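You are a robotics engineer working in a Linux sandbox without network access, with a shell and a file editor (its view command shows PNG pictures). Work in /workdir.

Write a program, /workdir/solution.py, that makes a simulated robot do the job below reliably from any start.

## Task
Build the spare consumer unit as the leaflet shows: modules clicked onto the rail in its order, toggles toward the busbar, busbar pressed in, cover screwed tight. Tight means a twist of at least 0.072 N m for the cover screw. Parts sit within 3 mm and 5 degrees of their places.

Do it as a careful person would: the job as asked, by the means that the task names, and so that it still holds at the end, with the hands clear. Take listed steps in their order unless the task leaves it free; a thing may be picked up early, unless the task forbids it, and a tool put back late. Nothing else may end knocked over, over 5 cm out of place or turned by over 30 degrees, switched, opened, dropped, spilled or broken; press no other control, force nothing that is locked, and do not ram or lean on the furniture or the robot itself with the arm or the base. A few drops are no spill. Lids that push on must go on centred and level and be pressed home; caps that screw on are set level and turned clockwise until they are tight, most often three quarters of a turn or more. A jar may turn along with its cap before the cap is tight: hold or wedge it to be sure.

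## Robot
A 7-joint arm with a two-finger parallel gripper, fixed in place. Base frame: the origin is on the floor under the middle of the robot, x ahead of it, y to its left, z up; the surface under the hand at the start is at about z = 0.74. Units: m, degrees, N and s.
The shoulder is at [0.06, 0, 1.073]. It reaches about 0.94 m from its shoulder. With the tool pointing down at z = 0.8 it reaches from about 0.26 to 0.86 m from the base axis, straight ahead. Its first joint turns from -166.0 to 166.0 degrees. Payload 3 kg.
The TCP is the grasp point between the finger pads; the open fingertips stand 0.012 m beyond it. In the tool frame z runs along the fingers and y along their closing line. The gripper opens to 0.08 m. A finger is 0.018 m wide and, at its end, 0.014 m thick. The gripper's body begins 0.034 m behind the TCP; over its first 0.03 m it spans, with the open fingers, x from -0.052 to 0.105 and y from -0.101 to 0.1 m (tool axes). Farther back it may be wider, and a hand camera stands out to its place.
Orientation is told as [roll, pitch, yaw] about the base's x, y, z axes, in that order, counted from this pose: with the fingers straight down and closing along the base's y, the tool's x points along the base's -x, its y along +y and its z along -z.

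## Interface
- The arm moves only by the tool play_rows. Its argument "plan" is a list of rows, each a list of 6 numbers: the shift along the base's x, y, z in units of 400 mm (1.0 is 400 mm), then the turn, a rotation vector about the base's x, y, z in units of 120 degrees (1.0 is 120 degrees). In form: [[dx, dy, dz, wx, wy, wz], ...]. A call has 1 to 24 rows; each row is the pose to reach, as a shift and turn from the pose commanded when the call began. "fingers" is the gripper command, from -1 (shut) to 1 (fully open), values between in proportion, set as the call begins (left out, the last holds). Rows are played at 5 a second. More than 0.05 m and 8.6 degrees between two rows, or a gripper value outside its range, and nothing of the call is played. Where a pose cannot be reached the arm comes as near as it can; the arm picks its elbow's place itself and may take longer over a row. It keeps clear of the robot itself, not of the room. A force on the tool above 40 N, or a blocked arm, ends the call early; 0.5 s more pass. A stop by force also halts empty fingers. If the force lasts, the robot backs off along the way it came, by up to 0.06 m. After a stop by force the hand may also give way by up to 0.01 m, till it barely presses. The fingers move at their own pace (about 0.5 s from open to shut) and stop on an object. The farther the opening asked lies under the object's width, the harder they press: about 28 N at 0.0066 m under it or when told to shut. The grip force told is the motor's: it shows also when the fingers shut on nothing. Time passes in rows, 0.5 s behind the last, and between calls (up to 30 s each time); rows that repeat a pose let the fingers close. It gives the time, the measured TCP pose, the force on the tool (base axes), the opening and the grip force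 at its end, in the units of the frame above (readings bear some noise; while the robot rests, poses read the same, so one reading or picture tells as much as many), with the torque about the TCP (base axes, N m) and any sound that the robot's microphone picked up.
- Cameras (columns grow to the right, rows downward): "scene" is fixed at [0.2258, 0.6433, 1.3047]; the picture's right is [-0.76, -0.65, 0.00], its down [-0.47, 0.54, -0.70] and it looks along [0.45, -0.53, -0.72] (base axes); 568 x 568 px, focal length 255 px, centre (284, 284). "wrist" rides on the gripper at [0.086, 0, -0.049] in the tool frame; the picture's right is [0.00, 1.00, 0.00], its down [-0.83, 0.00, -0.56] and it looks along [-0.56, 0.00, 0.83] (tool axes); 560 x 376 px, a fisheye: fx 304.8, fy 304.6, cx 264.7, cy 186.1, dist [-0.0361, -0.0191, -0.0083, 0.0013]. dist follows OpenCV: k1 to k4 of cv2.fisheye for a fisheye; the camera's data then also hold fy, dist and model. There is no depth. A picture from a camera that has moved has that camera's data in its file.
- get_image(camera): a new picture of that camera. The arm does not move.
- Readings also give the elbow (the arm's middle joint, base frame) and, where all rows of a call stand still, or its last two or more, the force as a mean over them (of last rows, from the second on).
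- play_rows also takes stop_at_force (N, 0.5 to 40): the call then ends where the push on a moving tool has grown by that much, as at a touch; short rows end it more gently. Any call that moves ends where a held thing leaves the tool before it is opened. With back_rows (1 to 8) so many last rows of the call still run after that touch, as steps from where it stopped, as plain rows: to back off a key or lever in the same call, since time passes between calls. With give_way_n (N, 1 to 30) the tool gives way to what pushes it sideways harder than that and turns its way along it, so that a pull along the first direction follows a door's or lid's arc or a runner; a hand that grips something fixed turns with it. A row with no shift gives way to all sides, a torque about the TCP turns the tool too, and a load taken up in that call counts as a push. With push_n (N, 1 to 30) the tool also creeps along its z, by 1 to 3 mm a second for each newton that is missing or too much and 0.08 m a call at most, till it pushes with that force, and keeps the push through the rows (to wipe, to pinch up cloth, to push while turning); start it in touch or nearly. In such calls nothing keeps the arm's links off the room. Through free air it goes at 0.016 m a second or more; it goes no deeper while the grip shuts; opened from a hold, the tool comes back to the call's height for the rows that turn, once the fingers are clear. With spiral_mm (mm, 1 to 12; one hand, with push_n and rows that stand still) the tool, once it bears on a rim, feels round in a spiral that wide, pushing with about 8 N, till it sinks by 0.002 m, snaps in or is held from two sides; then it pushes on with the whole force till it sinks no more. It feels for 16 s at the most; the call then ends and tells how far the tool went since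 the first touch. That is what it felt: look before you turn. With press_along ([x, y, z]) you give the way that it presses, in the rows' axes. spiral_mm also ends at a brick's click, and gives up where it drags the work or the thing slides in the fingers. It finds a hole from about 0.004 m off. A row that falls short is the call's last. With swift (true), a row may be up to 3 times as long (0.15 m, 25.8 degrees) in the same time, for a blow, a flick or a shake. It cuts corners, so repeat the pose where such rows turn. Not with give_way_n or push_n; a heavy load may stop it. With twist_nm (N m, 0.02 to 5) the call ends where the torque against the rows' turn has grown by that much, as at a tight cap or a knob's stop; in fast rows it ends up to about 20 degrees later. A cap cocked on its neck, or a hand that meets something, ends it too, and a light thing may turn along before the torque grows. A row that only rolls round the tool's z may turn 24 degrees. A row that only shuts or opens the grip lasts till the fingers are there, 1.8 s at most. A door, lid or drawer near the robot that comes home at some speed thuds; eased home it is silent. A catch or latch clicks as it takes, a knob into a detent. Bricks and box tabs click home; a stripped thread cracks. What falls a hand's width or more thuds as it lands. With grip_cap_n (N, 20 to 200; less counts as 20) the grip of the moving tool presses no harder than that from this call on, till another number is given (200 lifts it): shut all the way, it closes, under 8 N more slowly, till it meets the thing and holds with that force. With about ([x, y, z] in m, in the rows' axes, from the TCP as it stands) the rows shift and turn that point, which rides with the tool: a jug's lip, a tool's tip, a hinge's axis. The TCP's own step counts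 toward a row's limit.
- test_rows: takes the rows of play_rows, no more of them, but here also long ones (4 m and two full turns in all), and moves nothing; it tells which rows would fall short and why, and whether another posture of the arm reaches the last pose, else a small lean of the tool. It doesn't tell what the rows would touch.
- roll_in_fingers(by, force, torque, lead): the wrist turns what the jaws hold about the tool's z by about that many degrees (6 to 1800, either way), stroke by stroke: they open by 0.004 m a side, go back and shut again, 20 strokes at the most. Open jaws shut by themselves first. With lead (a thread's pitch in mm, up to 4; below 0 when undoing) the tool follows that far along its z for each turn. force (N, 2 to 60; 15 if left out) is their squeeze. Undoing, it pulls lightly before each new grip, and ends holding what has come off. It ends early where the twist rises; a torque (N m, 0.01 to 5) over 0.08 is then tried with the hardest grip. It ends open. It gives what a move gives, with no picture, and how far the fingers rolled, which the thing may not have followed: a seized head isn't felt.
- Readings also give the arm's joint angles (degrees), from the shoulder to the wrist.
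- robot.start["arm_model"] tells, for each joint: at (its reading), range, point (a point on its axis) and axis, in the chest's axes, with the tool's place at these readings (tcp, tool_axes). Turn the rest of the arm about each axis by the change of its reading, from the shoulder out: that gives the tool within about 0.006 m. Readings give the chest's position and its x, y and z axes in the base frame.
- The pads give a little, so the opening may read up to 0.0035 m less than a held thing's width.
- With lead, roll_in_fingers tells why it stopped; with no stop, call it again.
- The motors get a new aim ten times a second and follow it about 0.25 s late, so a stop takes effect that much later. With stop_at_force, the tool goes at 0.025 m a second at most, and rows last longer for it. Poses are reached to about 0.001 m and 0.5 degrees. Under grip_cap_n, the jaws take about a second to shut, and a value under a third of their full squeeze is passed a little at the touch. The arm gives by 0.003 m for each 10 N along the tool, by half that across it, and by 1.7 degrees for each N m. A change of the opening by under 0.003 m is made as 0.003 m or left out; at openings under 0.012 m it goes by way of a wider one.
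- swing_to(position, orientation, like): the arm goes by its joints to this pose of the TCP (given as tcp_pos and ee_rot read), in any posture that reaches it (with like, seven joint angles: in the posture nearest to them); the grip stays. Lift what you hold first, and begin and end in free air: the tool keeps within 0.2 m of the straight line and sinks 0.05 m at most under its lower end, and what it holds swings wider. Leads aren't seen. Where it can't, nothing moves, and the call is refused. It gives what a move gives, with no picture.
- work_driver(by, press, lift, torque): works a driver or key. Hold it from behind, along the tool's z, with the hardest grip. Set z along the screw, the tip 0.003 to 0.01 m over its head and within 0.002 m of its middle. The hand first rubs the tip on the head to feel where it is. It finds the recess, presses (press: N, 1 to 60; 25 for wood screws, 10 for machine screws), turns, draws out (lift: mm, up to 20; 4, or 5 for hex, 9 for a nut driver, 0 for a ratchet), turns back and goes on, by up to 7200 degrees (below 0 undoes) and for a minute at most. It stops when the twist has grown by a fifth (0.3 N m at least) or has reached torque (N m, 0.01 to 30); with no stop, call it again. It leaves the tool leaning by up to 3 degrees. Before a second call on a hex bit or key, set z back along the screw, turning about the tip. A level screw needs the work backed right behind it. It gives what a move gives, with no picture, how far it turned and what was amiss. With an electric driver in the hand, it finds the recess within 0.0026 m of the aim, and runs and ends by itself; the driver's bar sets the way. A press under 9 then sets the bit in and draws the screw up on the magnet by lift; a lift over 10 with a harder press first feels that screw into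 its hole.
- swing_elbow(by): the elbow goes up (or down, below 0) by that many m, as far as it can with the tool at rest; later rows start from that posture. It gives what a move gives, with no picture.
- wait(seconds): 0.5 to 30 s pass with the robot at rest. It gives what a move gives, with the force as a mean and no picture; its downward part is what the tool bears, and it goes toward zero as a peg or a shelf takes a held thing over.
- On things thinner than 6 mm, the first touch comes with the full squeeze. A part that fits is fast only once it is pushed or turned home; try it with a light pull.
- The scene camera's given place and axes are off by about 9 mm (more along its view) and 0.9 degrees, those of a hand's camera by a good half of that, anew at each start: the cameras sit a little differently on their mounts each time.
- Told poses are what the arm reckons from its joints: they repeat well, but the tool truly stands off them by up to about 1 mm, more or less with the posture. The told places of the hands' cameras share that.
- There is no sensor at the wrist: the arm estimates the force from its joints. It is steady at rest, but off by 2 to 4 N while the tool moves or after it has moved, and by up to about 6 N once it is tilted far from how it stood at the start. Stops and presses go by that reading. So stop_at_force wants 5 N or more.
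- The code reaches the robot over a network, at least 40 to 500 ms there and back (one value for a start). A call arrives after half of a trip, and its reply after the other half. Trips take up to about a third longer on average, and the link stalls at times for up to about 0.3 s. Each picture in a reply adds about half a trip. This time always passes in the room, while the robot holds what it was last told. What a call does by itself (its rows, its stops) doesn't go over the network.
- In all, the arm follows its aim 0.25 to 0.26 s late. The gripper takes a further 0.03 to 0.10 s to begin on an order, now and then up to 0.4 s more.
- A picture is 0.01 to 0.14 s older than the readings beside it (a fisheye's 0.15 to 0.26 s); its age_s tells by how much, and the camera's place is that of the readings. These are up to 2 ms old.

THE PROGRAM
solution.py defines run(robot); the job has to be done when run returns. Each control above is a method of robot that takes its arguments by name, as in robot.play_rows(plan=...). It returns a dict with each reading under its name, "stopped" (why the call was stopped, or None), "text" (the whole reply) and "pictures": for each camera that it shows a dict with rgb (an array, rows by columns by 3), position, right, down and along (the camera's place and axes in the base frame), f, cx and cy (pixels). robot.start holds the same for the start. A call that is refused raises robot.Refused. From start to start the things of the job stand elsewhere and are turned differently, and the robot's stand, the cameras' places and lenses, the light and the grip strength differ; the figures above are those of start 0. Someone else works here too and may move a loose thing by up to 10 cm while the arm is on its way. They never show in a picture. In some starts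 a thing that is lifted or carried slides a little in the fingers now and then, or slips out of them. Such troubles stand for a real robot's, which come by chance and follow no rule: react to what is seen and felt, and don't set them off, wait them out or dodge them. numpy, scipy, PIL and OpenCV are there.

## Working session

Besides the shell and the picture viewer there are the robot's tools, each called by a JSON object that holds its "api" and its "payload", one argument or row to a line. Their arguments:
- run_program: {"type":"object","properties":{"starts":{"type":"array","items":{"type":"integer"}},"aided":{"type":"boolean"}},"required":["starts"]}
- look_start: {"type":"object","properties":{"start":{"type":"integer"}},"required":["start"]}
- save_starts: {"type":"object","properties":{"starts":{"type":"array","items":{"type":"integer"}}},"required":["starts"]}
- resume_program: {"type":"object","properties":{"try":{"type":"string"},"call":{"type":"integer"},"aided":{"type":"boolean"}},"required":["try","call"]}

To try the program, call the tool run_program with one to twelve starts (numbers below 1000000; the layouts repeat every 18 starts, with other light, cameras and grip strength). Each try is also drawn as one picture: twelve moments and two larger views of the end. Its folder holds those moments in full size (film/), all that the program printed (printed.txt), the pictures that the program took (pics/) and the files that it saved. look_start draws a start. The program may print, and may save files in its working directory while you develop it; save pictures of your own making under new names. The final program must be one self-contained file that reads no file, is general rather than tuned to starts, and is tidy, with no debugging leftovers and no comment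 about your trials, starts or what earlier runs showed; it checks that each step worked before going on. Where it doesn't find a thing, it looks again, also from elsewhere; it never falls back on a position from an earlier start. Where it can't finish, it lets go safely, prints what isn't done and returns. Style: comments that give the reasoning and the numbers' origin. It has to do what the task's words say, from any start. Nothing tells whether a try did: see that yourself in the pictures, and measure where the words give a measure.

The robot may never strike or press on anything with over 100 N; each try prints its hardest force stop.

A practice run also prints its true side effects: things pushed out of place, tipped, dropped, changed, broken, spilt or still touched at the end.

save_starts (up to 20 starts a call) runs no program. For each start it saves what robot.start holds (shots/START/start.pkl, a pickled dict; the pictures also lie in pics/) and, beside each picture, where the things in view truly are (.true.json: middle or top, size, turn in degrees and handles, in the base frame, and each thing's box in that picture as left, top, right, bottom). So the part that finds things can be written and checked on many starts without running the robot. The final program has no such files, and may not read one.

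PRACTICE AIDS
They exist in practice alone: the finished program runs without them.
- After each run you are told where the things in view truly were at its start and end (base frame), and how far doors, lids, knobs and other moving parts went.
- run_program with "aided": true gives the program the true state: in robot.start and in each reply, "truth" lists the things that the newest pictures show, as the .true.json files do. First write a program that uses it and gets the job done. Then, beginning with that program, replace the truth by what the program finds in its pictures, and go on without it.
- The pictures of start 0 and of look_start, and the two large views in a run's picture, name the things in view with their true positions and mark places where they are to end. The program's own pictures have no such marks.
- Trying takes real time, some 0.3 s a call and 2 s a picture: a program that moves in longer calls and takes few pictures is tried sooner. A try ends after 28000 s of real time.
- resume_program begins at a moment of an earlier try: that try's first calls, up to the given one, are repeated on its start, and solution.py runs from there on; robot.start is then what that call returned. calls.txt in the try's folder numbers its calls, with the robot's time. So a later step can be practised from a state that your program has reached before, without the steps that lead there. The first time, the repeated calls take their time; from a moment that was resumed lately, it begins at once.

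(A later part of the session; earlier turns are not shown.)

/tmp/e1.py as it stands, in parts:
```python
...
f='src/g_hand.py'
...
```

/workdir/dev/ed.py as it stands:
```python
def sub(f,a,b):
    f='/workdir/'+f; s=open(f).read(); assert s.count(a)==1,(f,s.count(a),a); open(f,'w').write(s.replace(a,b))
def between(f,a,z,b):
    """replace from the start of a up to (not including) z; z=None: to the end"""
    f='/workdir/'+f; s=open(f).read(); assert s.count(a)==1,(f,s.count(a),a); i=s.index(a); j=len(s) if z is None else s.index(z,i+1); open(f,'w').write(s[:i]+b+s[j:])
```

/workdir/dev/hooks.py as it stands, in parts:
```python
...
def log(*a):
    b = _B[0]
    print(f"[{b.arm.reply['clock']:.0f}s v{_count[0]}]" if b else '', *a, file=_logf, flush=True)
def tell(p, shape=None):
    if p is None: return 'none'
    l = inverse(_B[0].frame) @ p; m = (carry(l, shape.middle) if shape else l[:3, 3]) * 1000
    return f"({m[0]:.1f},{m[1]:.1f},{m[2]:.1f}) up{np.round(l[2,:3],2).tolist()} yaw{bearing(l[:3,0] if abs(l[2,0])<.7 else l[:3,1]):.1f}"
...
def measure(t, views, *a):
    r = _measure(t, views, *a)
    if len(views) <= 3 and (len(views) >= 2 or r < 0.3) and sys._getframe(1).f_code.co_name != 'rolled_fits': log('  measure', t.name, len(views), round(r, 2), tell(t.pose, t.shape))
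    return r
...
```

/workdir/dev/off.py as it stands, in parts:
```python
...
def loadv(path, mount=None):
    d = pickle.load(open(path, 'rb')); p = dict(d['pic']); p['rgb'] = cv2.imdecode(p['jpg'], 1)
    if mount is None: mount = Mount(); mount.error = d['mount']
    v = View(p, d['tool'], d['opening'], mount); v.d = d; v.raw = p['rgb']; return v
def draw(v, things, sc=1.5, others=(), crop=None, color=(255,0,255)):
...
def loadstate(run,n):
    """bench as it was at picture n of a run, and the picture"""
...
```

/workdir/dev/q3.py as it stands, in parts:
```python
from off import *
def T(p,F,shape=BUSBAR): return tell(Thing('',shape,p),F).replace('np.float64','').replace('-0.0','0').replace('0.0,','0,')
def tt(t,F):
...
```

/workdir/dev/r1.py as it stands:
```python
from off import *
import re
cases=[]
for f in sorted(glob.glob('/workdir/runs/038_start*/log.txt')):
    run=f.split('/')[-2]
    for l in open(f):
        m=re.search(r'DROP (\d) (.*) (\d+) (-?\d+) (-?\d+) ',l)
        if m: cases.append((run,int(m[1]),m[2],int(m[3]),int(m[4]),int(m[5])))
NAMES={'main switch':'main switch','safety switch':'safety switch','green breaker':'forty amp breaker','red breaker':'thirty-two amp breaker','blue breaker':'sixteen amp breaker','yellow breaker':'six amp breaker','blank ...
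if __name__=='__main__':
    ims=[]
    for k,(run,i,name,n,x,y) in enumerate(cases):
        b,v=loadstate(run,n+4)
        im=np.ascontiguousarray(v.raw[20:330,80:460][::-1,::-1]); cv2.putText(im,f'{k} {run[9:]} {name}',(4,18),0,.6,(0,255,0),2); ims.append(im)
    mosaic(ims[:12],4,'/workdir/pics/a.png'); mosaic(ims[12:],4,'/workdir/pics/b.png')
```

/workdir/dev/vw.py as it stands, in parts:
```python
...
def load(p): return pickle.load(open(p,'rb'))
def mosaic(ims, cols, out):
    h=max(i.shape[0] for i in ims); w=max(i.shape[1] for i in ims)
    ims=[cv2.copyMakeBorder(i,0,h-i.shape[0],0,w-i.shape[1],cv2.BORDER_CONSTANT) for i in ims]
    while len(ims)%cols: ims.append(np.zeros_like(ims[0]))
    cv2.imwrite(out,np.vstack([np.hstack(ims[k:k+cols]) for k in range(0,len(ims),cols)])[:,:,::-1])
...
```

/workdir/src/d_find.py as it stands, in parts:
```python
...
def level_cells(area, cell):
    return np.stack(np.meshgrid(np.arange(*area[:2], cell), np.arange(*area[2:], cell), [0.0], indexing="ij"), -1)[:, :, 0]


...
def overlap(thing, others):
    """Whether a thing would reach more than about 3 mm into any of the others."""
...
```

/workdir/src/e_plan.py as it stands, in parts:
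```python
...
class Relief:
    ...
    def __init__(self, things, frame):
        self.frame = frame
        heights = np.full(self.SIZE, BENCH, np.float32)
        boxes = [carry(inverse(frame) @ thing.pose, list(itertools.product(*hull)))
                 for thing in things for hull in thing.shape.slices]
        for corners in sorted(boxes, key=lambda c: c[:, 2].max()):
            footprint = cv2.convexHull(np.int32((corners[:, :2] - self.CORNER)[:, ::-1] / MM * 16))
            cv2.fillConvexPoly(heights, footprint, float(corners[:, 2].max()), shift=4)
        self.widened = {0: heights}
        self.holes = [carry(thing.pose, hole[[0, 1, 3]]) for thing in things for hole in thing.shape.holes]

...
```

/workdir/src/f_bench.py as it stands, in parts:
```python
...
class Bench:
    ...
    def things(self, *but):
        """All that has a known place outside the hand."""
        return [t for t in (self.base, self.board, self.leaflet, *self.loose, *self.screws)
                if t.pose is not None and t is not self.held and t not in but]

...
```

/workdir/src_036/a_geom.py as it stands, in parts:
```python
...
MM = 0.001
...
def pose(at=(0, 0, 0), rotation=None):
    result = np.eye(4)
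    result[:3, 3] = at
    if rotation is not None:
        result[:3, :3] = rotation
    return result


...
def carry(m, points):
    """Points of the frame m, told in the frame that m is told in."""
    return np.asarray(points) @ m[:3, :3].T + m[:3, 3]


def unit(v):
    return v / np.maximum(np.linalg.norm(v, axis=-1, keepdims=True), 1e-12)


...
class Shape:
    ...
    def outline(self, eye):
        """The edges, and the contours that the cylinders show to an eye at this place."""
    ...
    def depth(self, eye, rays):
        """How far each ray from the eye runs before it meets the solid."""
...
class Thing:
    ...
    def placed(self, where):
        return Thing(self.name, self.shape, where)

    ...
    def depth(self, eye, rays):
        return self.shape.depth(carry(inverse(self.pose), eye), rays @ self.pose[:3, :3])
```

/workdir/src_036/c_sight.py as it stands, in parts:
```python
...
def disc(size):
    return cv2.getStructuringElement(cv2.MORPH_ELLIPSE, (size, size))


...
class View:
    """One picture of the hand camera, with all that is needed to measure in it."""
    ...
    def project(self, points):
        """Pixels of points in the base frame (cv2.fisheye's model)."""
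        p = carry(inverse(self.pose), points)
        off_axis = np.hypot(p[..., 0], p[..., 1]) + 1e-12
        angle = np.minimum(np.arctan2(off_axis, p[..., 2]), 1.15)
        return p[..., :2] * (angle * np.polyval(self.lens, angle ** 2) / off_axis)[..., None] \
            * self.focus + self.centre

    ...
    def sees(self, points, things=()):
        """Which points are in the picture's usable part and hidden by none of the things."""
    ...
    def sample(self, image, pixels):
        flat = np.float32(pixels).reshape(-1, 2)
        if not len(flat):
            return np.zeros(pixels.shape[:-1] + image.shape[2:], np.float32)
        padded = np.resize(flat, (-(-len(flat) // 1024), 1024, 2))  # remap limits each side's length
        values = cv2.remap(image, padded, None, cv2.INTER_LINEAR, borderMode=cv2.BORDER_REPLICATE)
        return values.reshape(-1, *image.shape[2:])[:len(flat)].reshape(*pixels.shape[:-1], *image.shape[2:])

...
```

View /workdir/pics/a.png

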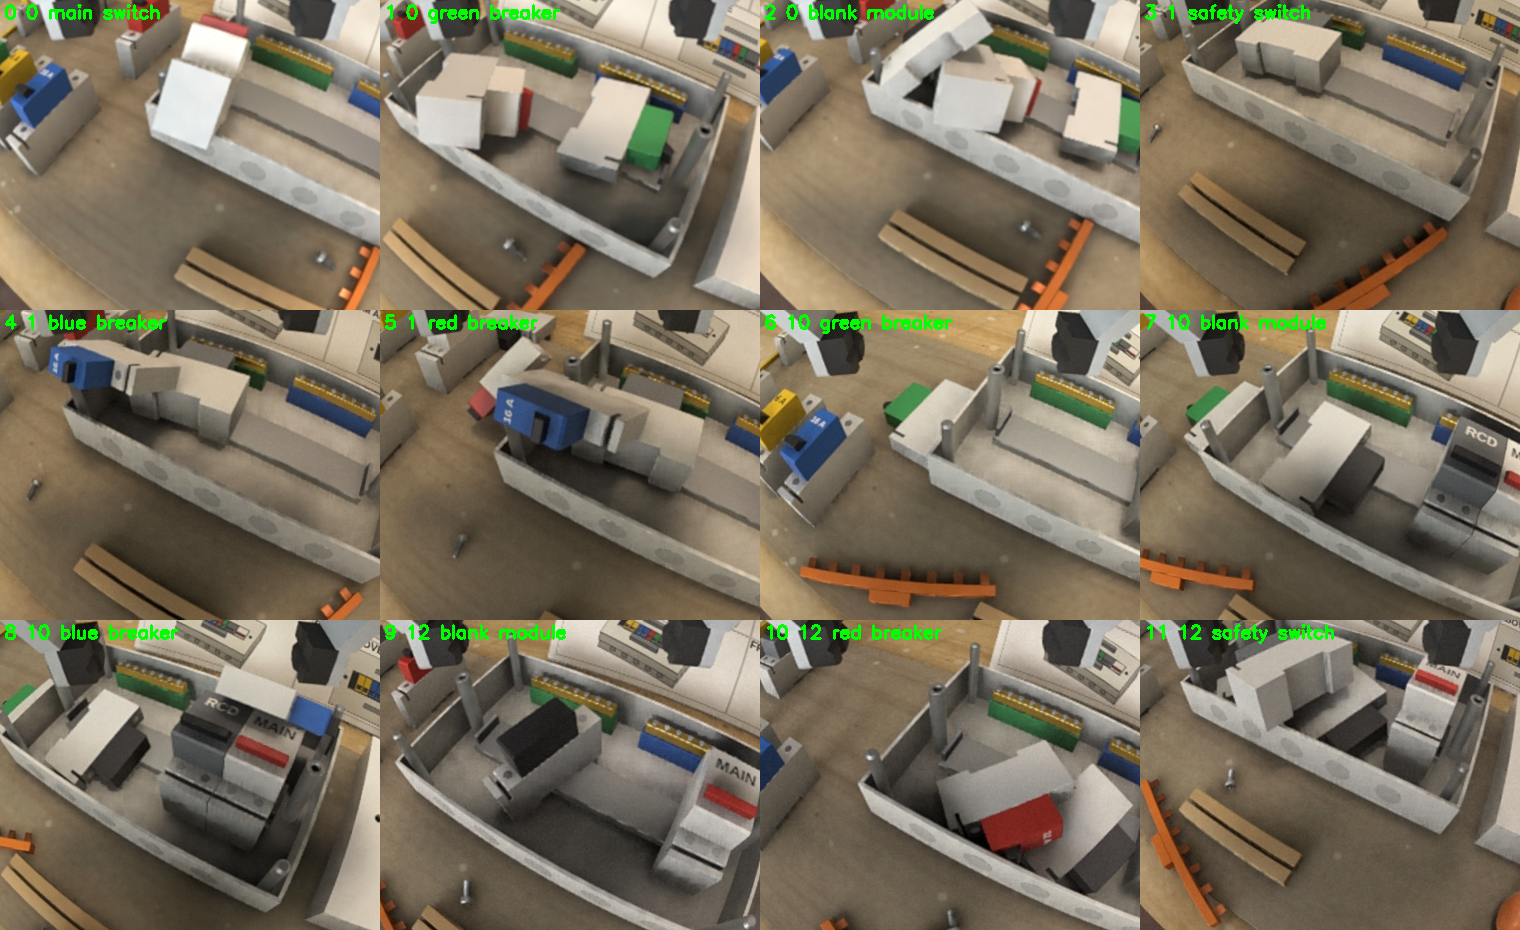

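View /workdir/pics/b.png

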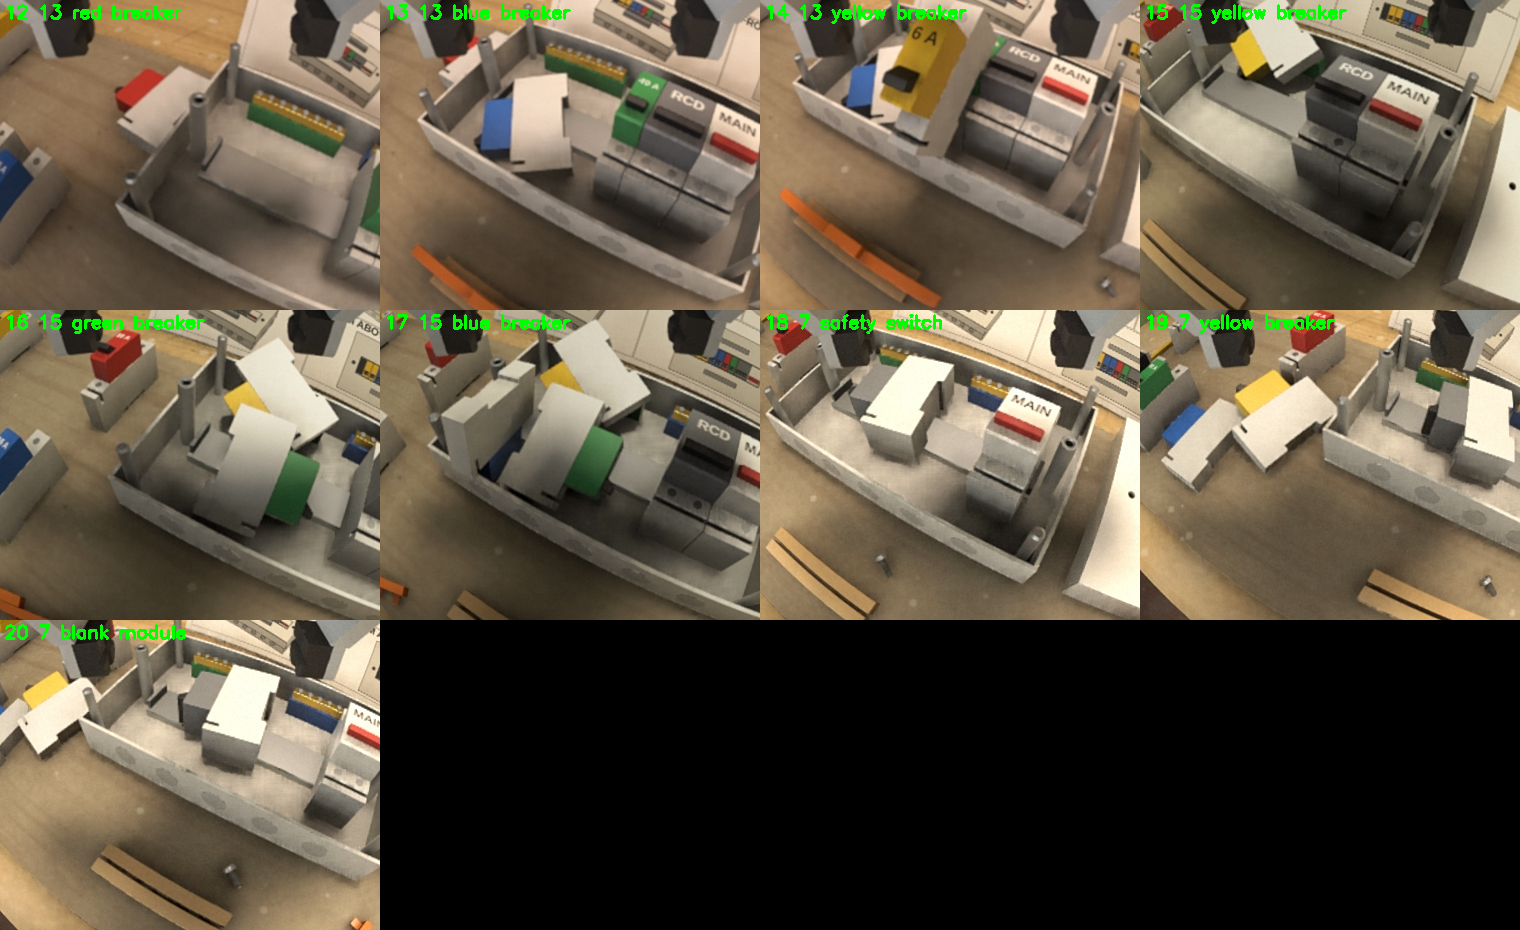

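```bash
cd /workdir; cat > dev/r2.py <<'E'
from r1 import *

def unexplained(view, paint, others):
    """Where a picture shows a paint that none of the known things accounts for."""
    mask = np.zeros(view.rgb.shape[:2], np.uint8)
    for other in others:
        if paint in other.shape.paints:
            points, paints = view.faces(other, [o for o in others if o is not other], -0.1)
            columns, rows = np.int32(view.project(points[paints == paint])).T
            mask[rows, columns] = 1
    return view.paints[paint] * (1 - cv2.dilate(mask, disc(11)))

def faces(self, thing, others, least=0.4):
    points = carry(thing.pose, thing.shape.skin)
    facing = (unit(self.pose[:3, 3] - points) * (thing.shape.normals @ thing.pose[:3, :3].T)).sum(1) > least
    facing[facing] = self.sees(points[facing], (thing, *others))
    return points[facing], thing.shape.skin_paints[facing]
View.faces = faces

class Backdrop:
    """One picture with the known things taken out of it."""
    def __init__(self, view, others):
        self.view = view
        height, width = view.rgb.shape[:2]
        pixels = np.stack(np.meshgrid(np.arange(0, width, 3), np.arange(0, height, 3)), -1)
        eye, rays = view.pose[:3, 3], view.rays(pixels).reshape(-1, 3)
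        ranges = np.minimum.reduce([np.ones(len(rays))] + [o.depth(eye, rays) for o in others])
        self.ranges = np.float32(ranges * view.sees(eye + 0.12 * rays)).reshape(pixels.shape[:2])
        self.ranges = cv2.erode(self.ranges * 0 + 1, disc(1)) * self.ranges
        gx, gy = (np.float32(slope) / 64 for slope in view.slopes)
        doubled = np.stack([(gx * gx - gy * gy).mean(2), (2 * gx * gy).mean(2)], 2)
        strength = np.sqrt(np.linalg.norm(doubled, axis=2, keepdims=True))
        known = np.zeros((height, width), np.uint8)
        for other in others:
            _, pixels, normals = view.outline(other, [o for o in others if o is not other])
            along = 3 * normals[:, ::-1] * (1, -1)
            cv2.polylines(known, np.int32(np.stack([pixels - along, pixels + along], 1) + .5), False, 1, 3)
        self.edges = np.float32(unit(doubled) * np.clip((strength - 1) / 4, 0, 1) * (1 - known[..., None]))
    def open(self, points, pixels):
        return self.view.sample(self.ranges, pixels / 3) > np.linalg.norm(points - self.view.pose[:3, 3], axis=-1) - 4 * MM

def marks(shape, backdrops, others, frame, area, count=3):
    paint = [p for p in shape.paints if p != 'white'][0]
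    cells = level_cells(area, 0.005)[:, :, None] + np.outer(np.arange(-0.005, 0.11, 0.005), Z)
    points = carry(frame, cells)
    total, weights = np.zeros((2, *cells.shape[:3]))
    for back in backdrops:
        pixels = back.view.project(points)
        seen = back.open(points, pixels)
        like = cv2.GaussianBlur(unexplained(back.view, paint, others), (0, 0), 4)
        total += seen * np.sqrt(back.view.sample(like, pixels) / 255)
        weights += seen
    merit = total / (weights + 1)
    out = []
    for _ in range(count):
        best = points[np.unravel_index(merit.argmax(), merit.shape)]
        out.append((merit.max(), best))
        merit[np.linalg.norm(points - best, axis=-1) < 0.03] = 0
    return paint, out

class Tumbler:
    def __init__(self, shape, backdrops):
        self.shape, self.backdrops = shape, backdrops
        rng = np.random.default_rng(0)
        pick = rng.permutation(len(shape.edges))[:120]
        self.paints = [p for p in dict.fromkeys(shape.skin_paints)]
        faces = np.concatenate([rng.choice(np.flatnonzero(shape.skin_paints == p), 24) for p in self.paints])
        self.points = np.vstack([shape.edges[pick], shape.skin[faces]])
        self.tangents = shape.tangents[pick]
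        self.sides = unit(rng.normal(size=(400, 3)))
        self.shown = np.array([shape.depth(eye, unit(self.points - eye)) > np.linalg.norm(self.points - eye, axis=1) - 0.4 * MM
                               for eye in shape.middle + 0.25 * self.sides])
    def merits(self, rot, at, blur):
        n = len(self.tangents)
        points = self.points @ rot.transpose(0, 2, 1) + at[:, None]
        ends = points[:, :n] + MM * self.tangents @ rot.transpose(0, 2, 1)
        total, counts = np.zeros((2, len(rot), len(self.points)))
        for back in self.backdrops:
            view = back.view
            side = ((view.pose[:3, 3] - at)[:, None] @ rot)[:, 0] - self.shape.middle
            shown = self.shown[(side @ self.sides.T).argmax(1)]
            pixels = view.project(points)
            dx, dy = np.moveaxis(unit(view.project(ends) - pixels[:, :n]), -1, 0)
            field = view.sample(cv2.GaussianBlur(back.edges, (0, 0), blur), pixels[:, :n]) * blur
            values = [field[..., 0] * (dy * dy - dx * dx) - field[..., 1] * 2 * dx * dy]
            for k, p in enumerate(self.paints):
                values.append(view.sample(cv2.GaussianBlur(view.paints[p], (0, 0), blur / 2), pixels[:, n + 24 * k:n + 24 * k + 24]) / 255)
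            total += np.hstack(values) * shown * back.open(points, pixels)
            counts += shown
        edge = total[:, :n].sum(1) / counts[:, :n].sum(1)
        paint = (total[:, n:].reshape(len(rot), -1, 24).sum(2) + 0.5) / (counts[:, n:].reshape(len(rot), -1, 24).sum(2) + 2)
        return (0.1 + edge) * np.exp(np.log(paint).mean(1))

def hunt(shape, backs, paint, spots, N=2500):
    rng = np.random.default_rng(0)
    t = Tumbler(shape, backs)
    anchor = shape.skin[shape.skin_paints == paint].mean(0)
    pivot = (anchor + shape.middle) / 2
    rot = Rotation.from_quat(rng.normal(size=(N * len(spots), 4))).as_matrix()
    at = np.repeat(spots, N, 0) - rot @ anchor + rng.normal(size=(len(rot), 3)) * (0.004, 0.004, 0.008)
    for blur, keep in ((5, 60), (4, 50), (4, 40), (3, 30), (3, 24), (2.5, 20), (2, 16), (2, 12), (1.5, 8)):
        merit = np.concatenate([t.merits(rot[k:k + 1000], at[k:k + 1000], blur) for k in range(0, len(rot), 1000)])
        best = []; mid = at + rot @ shape.middle
        for _ in range(keep):
            k = merit.argmax(); best.append((k, merit[k]))
            merit[(np.linalg.norm(mid - mid[k], axis=1) < 0.01) & ((rot * rot[k]).sum((1, 2)) > 1 + 2 * np.cos(np.radians(18)))] = -1
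        ks = [k for k, _ in best]
        out = [(m, pose(at[k], rot[k])) for k, m in best]
        rot, at = rot[ks], at[ks]
        which = np.arange(2000) % keep
        noise = rng.normal(size=(2000, 6)) * rng.uniform(0.2, 1, (2000, 1)) * blur * (np.arange(2000) >= keep)[:, None]
        new = Rotation.from_rotvec(0.04 * noise[:, 3:]).as_matrix() @ rot[which]
        at = at[which] + rot[which] @ pivot - new @ pivot + noise[:, :3] * (0.001, 0.001, 0.0016); rot = new
    return out

if __name__ == '__main__':
    sel = [int(a) for a in sys.argv[1:]] or range(len(cases)); ims = []
    for k in sel:
        run, i, name, n, x, y = cases[k]
        b, v = loadstate(run, n); views = [loadv(f'/workdir/runs/{run}/v{n + j:03d}.pkl', b.mount) for j in range(5)]
        m = b.modules[i]; others = b.things(m); t0 = time.time()
        truth = [t for t in pickle.load(open(f'/workdir/runs/{run}/truth{n}.pkl', 'rb')) if t['name'] == NAMES[name]]
        x, y = x * MM, y * MM
        backs = [Backdrop(v, others) for v in views]
        paint, spots = marks(m.shape, backs, others, b.frame, (x - .17, x + .17, y - .17, y + .17))
        t1 = time.time()
        found = hunt(m.shape, backs, paint, [s for _, s in spots]); t2 = time.time()
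        fits = []
        for mm, where in found:
            trial = m.placed(where); fits.append((measure(trial, views, others, b.frame) * (not overlap(trial, others)), mm, trial))
        fits.sort(key=lambda f: -f[0]); best = fits[0][2]
        err = min([np.linalg.norm(np.array(t['centre']) - best.middle) for t in truth] or [9]) * 1e3
        print(k, name, 'spots', [round(s, 2) for s, _ in spots], 'fits', [(round(a, 2), round(c, 2)) for a, c, _ in fits[:4]], tell(best, b.frame), f'err {err:.0f} t {t1 - t0:.0f} {t2 - t1:.0f} {time.time() - t2:.0f}'.replace('np.float64', ''), flush=True)
        im = np.ascontiguousarray(draw(views[4], [best], 1, others)[::-1, ::-1][20:330, 80:460][::-1, ::-1]); cv2.putText(im, f'{k}', (4, 18), 0, .6, (0, 255, 0), 2); ims.append(im)
    mosaic(ims, 4, f'/workdir/pics/h{sel[0]}.png')
E
export OMP_NUM_THREADS=1; (./o r2.py 0 1 2 3 4 5 6 7 8 9 10 > /tmp/a.txt 2>&1 & ./o r2.py 11 12 13 14 15 16 17 18 19 20 > /tmp/b.txt 2>&1; wait); cat /tmp/a.txt /tmp/b.txt | sed 's/np.float64//g; s/np.float32//g'
```

```text
0 main switch spots [(0.78), (0.53), (0.47)] fits [((0.64), (0.87)), ((0.64), (0.59)), ((0.0), (0.67)), ((0.0), (0.65))] (-42.7,92.5,60.9) up[-0.61, 0.11, 0.79] yaw14 err 1 t 1 3 1
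1 green breaker spots [(0.83), (0.83), (0.81)] fits [((0.8), (0.47)), ((0.8), (0.61)), ((0.8), (0.59)), ((0.8), (0.51))] (10.3,-62.7,23.8) up[-0.01, 0.99, 0.11] yaw6 err 1 t 1 3 1
2 blank module spots [(0.77), (0.75), (0.74)] fits [((0.71), (0.58)), ((0.71), (0.43)), ((0.71), (0.35)), ((0.68), (0.58))] (-32.0,86.7,67.7) up[0.56, -0.79, -0.24] yaw-43 err 1 t 1 2 1
3 safety switch spots [(0.83), (0.83), (0.83)] fits [((0.0), (0.26)), ((0.0), (0.26)), ((0.0), (0.25)), ((0.0), (0.25))] (38.2,10.3,51.2) up[0.35, -0.57, -0.74] yaw-106 err 58 t 2 3 1
4 blue breaker spots [(0.83), (0.83), (0.8)] fits [((0.68), (0.64)), ((0.68), (0.4)), ((0.67), (0.42)), ((0.62), (0.35))] (-45.8,102.3,70.7) up[-0.1, -0.86, 0.5] yaw82 err 0 t 1 3 1
5 red breaker spots [(0.79), (0.76), (0.65)] fits [((0.74), (0.4)), ((0.73), (0.45)), ((0.47), (0.49)), ((0.47), (0.63))] (-10.9,167.7,34.4) up[0.63, 0.55, -0.55] yaw-152 err 1 t 1 3 1
6 green breaker spots [(0.83), (0.81), (0.8)] fits [((0.76), (0.49)), ((0.76), (0.49)), ((0.74), (0.61)), ((0.74), (0.48))] (-20.6,167.7,8.6) up[0.0, -1.0, 0.01] yaw-3 err 1 t 2 3 1
7 blank module spots [(0.81), (0.79), (0.75)] fits [((0.8), (0.65)), ((0.8), (0.66)), ((0.74), (0.59)), ((0.74), (0.75))] (-21.8,45.8,19.0) up[0.15, 0.99, -0.01] yaw-4 err 1 t 2 3 1
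8 blue breaker spots [(0.83), (0.82), (0.78)] fits [((0.66), (0.27)), ((0.66), (0.42)), ((0.63), (0.37)), ((0.63), (0.23))] (39.5,-79.6,68.8) up[-0.71, 0.71, -0.0] yaw0 err 1 t 1 3 1
9 blank module spots [(0.79), (0.79), (0.77)] fits [((0.7), (0.54)), ((0.63), (0.47)), ((0.45), (0.43)), ((0.29), (0.41))] (-14.3,31.2,42.5) up[0.12, -0.0, 0.99] yaw-19 err 1 t 2 3 1
10 red breaker spots [(0.83), (0.83), (0.83)] fits [((0.74), (0.67)), ((0.74), (0.45)), ((0.73), (0.47)), ((0.73), (0.53))] (-33.3,37.0,29.7) up[0.23, 0.95, 0.22] yaw-44 err 1 t 1 3 1
11 safety switch spots [(0.83), (0.83), (0.83)] fits [((0.77), (0.3)), ((0.77), (0.56)), ((0.77), (0.35)), ((0.77), (0.37))] (-35.7,33.2,59.4) up[-0.04, -0.99, -0.16] yaw-18 err 1 t 1 3 1
12 red breaker spots [(0.83), (0.81), (0.78)] fits [((0.69), (0.55)), ((0.68), (0.44)), ((0.66), (0.44)), ((0.66), (0.48))] (29.5,172.0,8.7) up[-0.0, -1.0, -0.0] yaw-6 err 2 t 2 3 1
13 blue breaker spots [(0.83), (0.83), (0.82)] fits [((0.62), (0.54)), ((0.62), (0.57)), ((0.61), (0.57)), ((0.61), (0.68))] (-24.8,63.4,18.5) up[0.14, -0.99, -0.08] yaw34 err 1 t 1 3 1
14 yellow breaker spots [(0.83), (0.76), (0.73)] fits [((0.14), (0.18)), ((0.13), (0.16)), ((0.12), (0.2)), ((0.11), (0.2))] (-59.2,-37.7,75.3) up[-1.0, -0.08, -0.06] yaw178 err 29 t 1 3 1
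15 yellow breaker spots [(0.83), (0.83), (0.82)] fits [((0.69), (0.36)), ((0.69), (0.34)), ((0.69), (0.34)), ((0.69), (0.51))] (45.3,63.0,36.4) up[0.28, -0.87, -0.41] yaw61 err 1 t 2 3 1
16 green breaker spots [(0.83), (0.83), (0.83)] fits [((0.7), (0.55)), ((0.7), (0.48)), ((0.7), (0.72)), ((0.7), (0.5))] (-15.7,39.1,27.9) up[0.38, 0.92, -0.0] yaw3 err 1 t 1 3 1
17 blue breaker spots [(0.62), (0.6), (0.59)] fits [((0.26), (0.14)), ((0.25), (0.15)), ((0.22), (0.13)), ((0.06), (0.12))] (130.2,-32.7,62.6) up[0.78, 0.6, 0.18] yaw-22 err 210 t 1 3 1
18 safety switch spots [(0.82), (0.82), (0.82)] fits [((0.0), (0.18)), ((0.0), (0.17)), ((0.0), (0.16)), ((0.0), (0.15))] (83.4,-110.6,51.9) up[-0.37, -0.69, -0.63] yaw52 err 164 t 2 3 1
19 yellow breaker spots [(0.82), (0.79), (0.79)] fits [((0.0), (0.44)), ((0.0), (0.44)), ((0.0), (0.41)), ((0.0), (0.41))] (-62.2,185.3,20.9) up[-0.0, -0.94, 0.35] yaw-14 err 1 t 2 3 1
20 blank module spots [(0.76), (0.74), (0.71)] fits [((0.23), (0.32)), ((0.04), (0.31)), ((0.03), (0.31)), ((0.03), (0.29))] (74.7,-24.5,54.2) up[0.03, 0.49, -0.87] yaw91 err 912 t 2 3 1
```

```bash
cd /workdir; PYTHONPATH=dev python3 - <<'E'
from ed import *
f='dev/r2.py'
s=open(f).read()
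s=s.replace("""        like = cv2.GaussianBlur(unexplained(back.view, paint, others), (0, 0), 4)
        total += seen * np.sqrt(back.view.sample(like, pixels) / 255)""","""        like = cv2.GaussianBlur(unexplained(back.view, paint, others) * (0.25 + 0.75 * back.view.paints['black'] / 255 if paint == 'grey' else 1.), (0, 0), 7) * cv2.GaussianBlur(np.linalg.norm(back.edges, axis=2), (0, 0), 18)
        total += seen * (back.view.sample(np.float32(like), pixels) / 255) ** 0.3""").replace("0.11, 0.005","0.13, 0.005").replace("count=3","count=5").replace("N=2500","N=2000")
s=s.replace("""        t1 = time.time()""","""        t1 = time.time()
        tc = min(truth, key=lambda t: np.linalg.norm(np.array(t['centre']) - b.at(x, y)))['centre'] if truth else [0, 0, 0]
        print('   ', [int(np.linalg.norm(s - tc) * 1e3) for _, s in spots], end='')""")
open(f,'w').write(s)
E
export OMP_NUM_THREADS=1; (./o r2.py 0 1 2 3 4 5 6 7 8 9 10 > /tmp/a.txt 2>&1 & ./o r2.py 11 12 13 14 15 16 17 18 19 20 > /tmp/b.txt 2>&1; wait); cat /tmp/a.txt /tmp/b.txt | sed 's/np.float64//g; s/np.float32//g; s/[()]//g; s/up\[.*err/err/'
```

```text
    [36, 22, 64, 67, 140]0 main switch spots [0.55, 0.43, 0.4, 0.37, 0.37] fits [0.64, 0.86, 0.5, 0.68, 0.37, 0.57, 0.18, 0.58] -42.7,92.5,60.9 err 1 t 2 3 1
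    [23, 36, 28, 26, 55]1 green breaker spots [0.51, 0.5, 0.5, 0.49, 0.46] fits [0.8, 0.6, 0.8, 0.56, 0.8, 0.52, 0.8, 0.6] 10.3,-62.7,23.8 err 1 t 2 3 1
    [215, 39, 211, 56, 110]2 blank module spots [0.5, 0.49, 0.48, 0.46, 0.45] fits [0.14, 0.42, 0.11, 0.4, 0.07, 0.38, 0.0, 0.43] 65.8,43.2,64.3 err 108 t 2 3 1
    [46, 121, 50, 118, 78]3 safety switch spots [0.48, 0.45, 0.44, 0.44, 0.44] fits [0.19, 0.24, 0.0, 0.29, 0.0, 0.27, 0.0, 0.25] -15.0,54.1,44.9 err 29 t 2 3 1
    [26, 27, 36, 44, 20]4 blue breaker spots [0.56, 0.55, 0.53, 0.52, 0.51] fits [0.68, 0.39, 0.68, 0.64, 0.68, 0.32, 0.68, 0.33] -45.8,102.3,70.7 err 0 t 2 3 1
    [28, 37, 42, 179, 163]5 red breaker spots [0.55, 0.52, 0.48, 0.39, 0.38] fits [0.74, 0.46, 0.74, 0.37, 0.47, 0.53, 0.47, 0.67] -10.9,167.7,34.4 err 1 t 2 4 1
    [21, 39, 34, 68, 29]6 green breaker spots [0.55, 0.52, 0.51, 0.44, 0.44] fits [0.76, 0.62, 0.74, 0.51, 0.74, 0.46, 0.74, 0.69] -20.6,167.7,8.5 err 1 t 2 3 1
    [27, 34, 28, 59, 123]7 blank module spots [0.51, 0.5, 0.47, 0.43, 0.43] fits [0.8, 0.69, 0.8, 0.66, 0.74, 0.75, 0.74, 0.53] -21.8,45.8,19.0 err 1 t 2 3 1
    [175, 26, 30, 138, 46]8 blue breaker spots [0.5, 0.49, 0.47, 0.47, 0.45] fits [0.66, 0.34, 0.66, 0.27, 0.63, 0.35, 0.63, 0.34] 39.5,-79.6,68.8 err 1 t 2 3 1
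    [30, 49, 23, 20, 73]9 blank module spots [0.53, 0.52, 0.5, 0.5, 0.49] fits [0.7, 0.52, 0.63, 0.42, 0.29, 0.39, 0.0, 0.43] -14.3,31.2,42.5 err 1 t 2 3 1
    [25, 35, 23, 32, 47]10 red breaker spots [0.58, 0.56, 0.54, 0.53, 0.46] fits [0.73, 0.68, 0.73, 0.47, 0.73, 0.45, 0.73, 0.45] -33.3,37.0,29.7 err 1 t 2 3 1
    [44, 54, 115, 213, 93]11 safety switch spots [0.51, 0.48, 0.48, 0.47, 0.47] fits [0.19, 0.29, 0.17, 0.29, 0.16, 0.28, 0.0, 0.29] 54.1,-16.2,67.8 err 103 t 2 3 1
    [20, 39, 33, 68, 29]12 red breaker spots [0.55, 0.52, 0.52, 0.44, 0.44] fits [0.69, 0.4, 0.69, 0.44, 0.66, 0.52, 0.65, 0.65] 29.5,172.0,8.7 err 2 t 2 3 1
    [23, 34, 182, 28, 169]13 blue breaker spots [0.55, 0.53, 0.51, 0.5, 0.47] fits [0.61, 0.58, 0.61, 0.52, 0.61, 0.52, 0.61, 0.66] -24.7,63.3,18.5 err 1 t 2 3 1
    [24, 7, 96, 37, 66]14 yellow breaker spots [0.52, 0.51, 0.46, 0.46, 0.4] fits [0.62, 0.42, 0.49, 0.18, 0.35, 0.35, 0.24, 0.2] -59.4,-19.4,96.8 err 1 t 2 4 1
    [24, 32, 41, 146, 52]15 yellow breaker spots [0.54, 0.53, 0.51, 0.49, 0.46] fits [0.7, 0.36, 0.69, 0.34, 0.69, 0.53, 0.69, 0.39] 45.2,62.9,36.5 err 1 t 2 3 1
    [25, 30, 43, 39, 30]16 green breaker spots [0.53, 0.53, 0.51, 0.51, 0.47] fits [0.7, 0.58, 0.7, 0.55, 0.7, 0.72, 0.7, 0.48] -15.7,39.1,27.9 err 1 t 2 3 1
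    [236, 214, 198, 186, 215]17 blue breaker spots [0.49, 0.46, 0.45, 0.45, 0.35] fits [0.27, 0.12, 0.27, 0.14, 0.04, 0.14, 0.04, 0.12] 133.6,-33.7,58.9 err 213 t 2 3 1
    [165, 150, 71, 141, 65]18 safety switch spots [0.47, 0.46, 0.46, 0.45, 0.44] fits [0.33, 0.25, 0.32, 0.22, 0.29, 0.23, 0.27, 0.24] 149.1,17.6,70.7 err 152 t 2 3 1
    [23, 31, 65, 95, 38]19 yellow breaker spots [0.54, 0.53, 0.52, 0.48, 0.42] fits [0.0, 0.47, 0.0, 0.44, 0.0, 0.42, 0.0, 0.4] -62.2,185.3,20.9 err 1 t 2 4 1
    [889, 888, 906, 908, 919]20 blank module spots [0.49, 0.48, 0.47, 0.46, 0.45] fits [0.17, 0.26, 0.03, 0.3, 0.0, 0.33, 0.0, 0.32] 42.1,-21.9,77.0 err 917 t 2 3 1
```

```bash
cd /workdir; cat > dev/r3.py <<'E'
from r2 import *
ims=[]
for k in (3,11,18,2):
    run, i, name, n, x, y = cases[k]
    b, v = loadstate(run, n+2); back=Backdrop(v,b.things())
    g=lambda a: np.repeat(np.uint8(np.clip(a,0,255))[...,None],3,2)
    e=np.linalg.norm(back.edges,axis=2)*255
    for im in (v.raw, np.uint8(np.dstack([unexplained(v,'black',b.things()),unexplained(v,'grey',b.things()),0*e])), g(e)):
        ims.append(np.ascontiguousarray(im[30:350,70:470][::-1,::-1]))
mosaic(ims,3,'/workdir/pics/a.png')
E
./o r3.py
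```

```text
(no output)
```

View /workdir/pics/a.png

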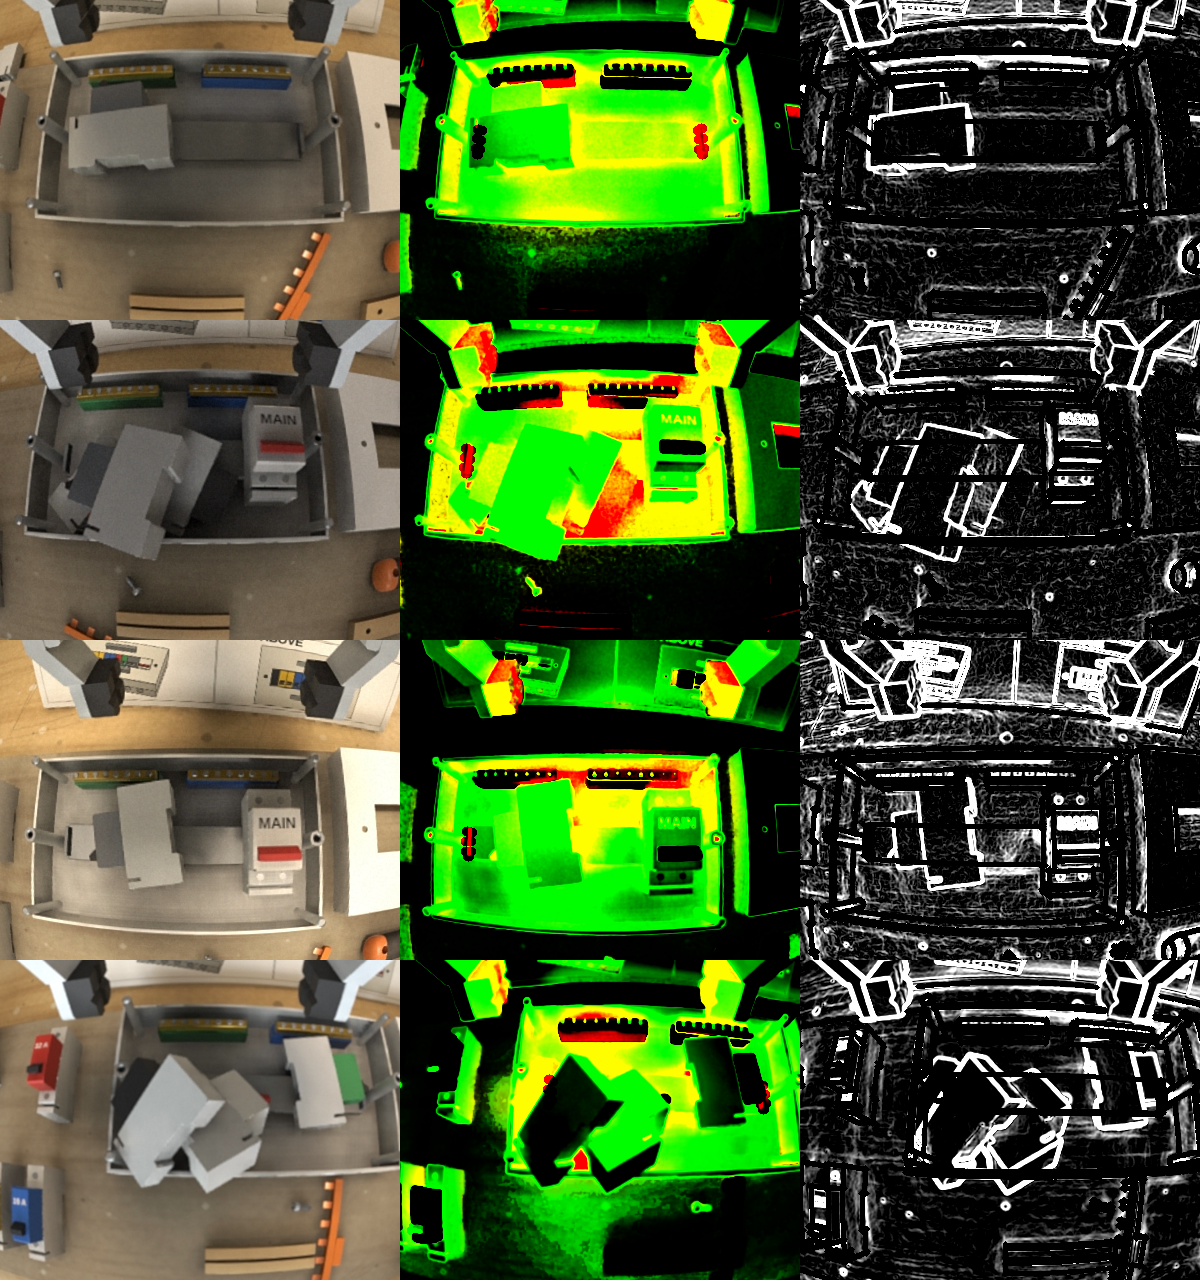

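```bash
cd /workdir; sed -i 's|c = \[(sum(part) / len(views) + 0.3) / (len(part) + 1) for part in sums\[3:\]\]|c = [(sum(part, np.zeros(n, np.float32)) / len(views) + 0.3) / (len(part) + 1) for part in sums[3:]]|' dev/r4.py
export OMP_NUM_THREADS=1; (./o r4.py 0 1 2 3 4 5 6 7 8 9 10 > /tmp/a.txt 2>&1 & ./o r4.py 11 12 13 14 15 16 17 18 19 20 > /tmp/b.txt 2>&1; wait); cat /tmp/a.txt /tmp/b.txt | tail -30
```

```text
0 main switch fits 0.64@27 0.64@3 0.64@1 0.64@12 0.64@15 0.64@0 0.64@28 err 1 t 11 6
1 green breaker fits 0.80@0 0.80@1 0.80@2 0.80@3 0.80@4 0.80@6 0.80@8 err 1 t 13 7
2 blank module fits 0.71@6 0.71@16 0.71@20 0.71@23 0.71@24 0.71@2 0.68@0 err 1 t 11 4
3 safety switch fits 0.72@15 0.72@14 0.48@4 0.48@17 0.48@21 0.48@20 0.48@26 err 1 t 12 7
4 blue breaker fits 0.68@16 0.68@0 0.68@1 0.68@3 0.68@4 0.68@7 0.68@8 err 0 t 11 6
5 red breaker fits 0.74@0 0.74@8 0.74@9 0.74@13 0.74@19 0.73@3 0.73@21 err 1 t 11 4
6 green breaker fits 0.74@0 0.74@5 0.74@16 0.74@17 0.74@25 0.74@1 0.74@6 err 1 t 11 6
7 blank module fits 0.80@4 0.80@5 0.80@6 0.80@7 0.80@9 0.80@10 0.80@17 err 1 t 11 7
8 blue breaker fits 0.66@8 0.63@4 0.36@28 0.34@2 0.32@17 0.28@22 0.26@26 err 1 t 11 5
9 blank module fits 0.70@3 0.70@13 0.70@1 0.70@15 0.70@5 0.69@0 0.63@2 err 1 t 11 6
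10 red breaker fits 0.74@9 0.74@10 0.74@0 0.74@11 0.74@14 0.74@24 0.74@27 err 1 t 11 7
11 safety switch fits 0.77@1 0.77@12 0.77@15 0.46@3 0.46@5 0.46@18 0.21@26 err 1 t 12 6
12 red breaker fits 0.65@0 0.65@1 0.65@2 0.65@3 0.65@4 0.65@5 0.65@6 err 2 t 11 6
13 blue breaker fits 0.61@6 0.61@7 0.61@9 0.61@13 0.61@23 0.61@3 0.61@22 err 1 t 11 7
14 yellow breaker fits 0.62@9 0.16@14 0.09@20 0.08@24 0.00@0 0.00@1 0.00@2 err 1 t 11 5
15 yellow breaker fits 0.70@4 0.69@0 0.69@1 0.69@5 0.69@8 0.69@11 0.69@14 err 1 t 12 5
16 green breaker fits 0.70@3 0.70@1 0.70@19 0.70@4 0.70@5 0.70@9 0.70@2 err 1 t 12 5
17 blue breaker fits 0.17@14 0.17@9 0.17@18 0.14@21 0.13@10 0.09@6 0.09@13 err 58 t 12 4
18 safety switch fits 0.74@0 0.74@2 0.74@4 0.74@5 0.74@18 0.74@11 0.74@14 err 0 t 12 7
19 yellow breaker fits 0.00@0 0.00@1 0.00@2 0.00@3 0.00@4 0.00@5 0.00@6 err 1 t 11 4
20 blank module fits 0.47@21 0.46@2 0.46@8 0.46@10 0.46@12 0.46@6 0.46@1 err 873 t 11 6
```

```bash
cd /workdir; for r in runs/0{2,3}[0-9]_start*; do [ -f $r/log.txt ] && grep -E "left the|leaves|slipped|no longer|not in the fingers" $r/log.txt | awk -v r=${r#runs/} -F'[[s]' '{ if ($2-last>15 || !last) print r, substr($0,1,110); last=$2 }'; done | tail -70
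```

```text
030_start9 [434s v1]     ! stopped in row 19: the held thing left the tool; the commanded pose is now the measured one F 
033_start18 [858s v70]     ! stopped in row 6: the held thing left the tool; the commanded pose is now the measured one F 
034_start41 [1163s v106]     ! stopped in row 2: the held thing left the tool; the commanded pose is now the measured one 
034_start44 [359s v47]     ! heard: thud / stopped in row 6: the held thing left the tool; the commanded pose is now the m
034_start45 [254s v41]     ! stopped in row 4: the held thing left the tool; the commanded pose is now the measured one F 
034_start45 [296s v48]     ! stopped in row 4: the held thing left the tool; the commanded pose is now the measured one F 
034_start45 [1447s v146]     ! heard: thud / stopped in row 5: the held thing left the tool; the commanded pose is now the
034_start45 [1552s v163]     ! stopped in row 4: the held thing left the tool; the commanded pose is now the measured one 
034_start53 [263s v36]     ! stopped in row 4: the held thing left the tool; the commanded pose is now the measured one F 
034_start53 [521s v64]     ! heard: thud / stopped in row 7: the held thing left the tool; the commanded pose is now the m
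034_start53 [873s v90]     ! stopped in row 4: the held thing left the tool; the commanded pose is now the measured one F 
034_start53 [1020s v105]     ! stopped in row 15: the held thing left the tool; the commanded pose is now the measured one
035_start60 [622s v64]     ! stopped in row 4: the held thing left the tool; the commanded pose is now the measured one F 
036_start38 [405s v56]     ! heard: thud / stopped in row 9: the held thing left the tool; the commanded pose is now the m
036_start44 [476s v59]     ! stopped in row 4: the held thing left the tool; the commanded pose is now the measured one F 
036_start44 [632s v78]     ! stopped in row 4: the held thing left the tool; the commanded pose is now the measured one F 
036_start44 [1155s v132]     ! stopped in row 3: the held thing left the tool; the commanded pose is now the measured one 
036_start53 [353s v45]     ! stopped in row 6: the held thing left the tool; the commanded pose is now the measured one F 
036_start53 [406s v53]     ! stopped in row 6: the held thing left the tool; the commanded pose is now the measured one F 
036_start60 [574s v60]     ! stopped in row 4: the held thing left the tool; the commanded pose is now the measured one F 
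038_start15 [304s v39]     ! stopped in row 4: the held thing left the tool; the commanded pose is now the measured one F 
038_start15 [484s v59]     ! stopped in row 4: the held thing left the tool; the commanded pose is now the measured one F 
```

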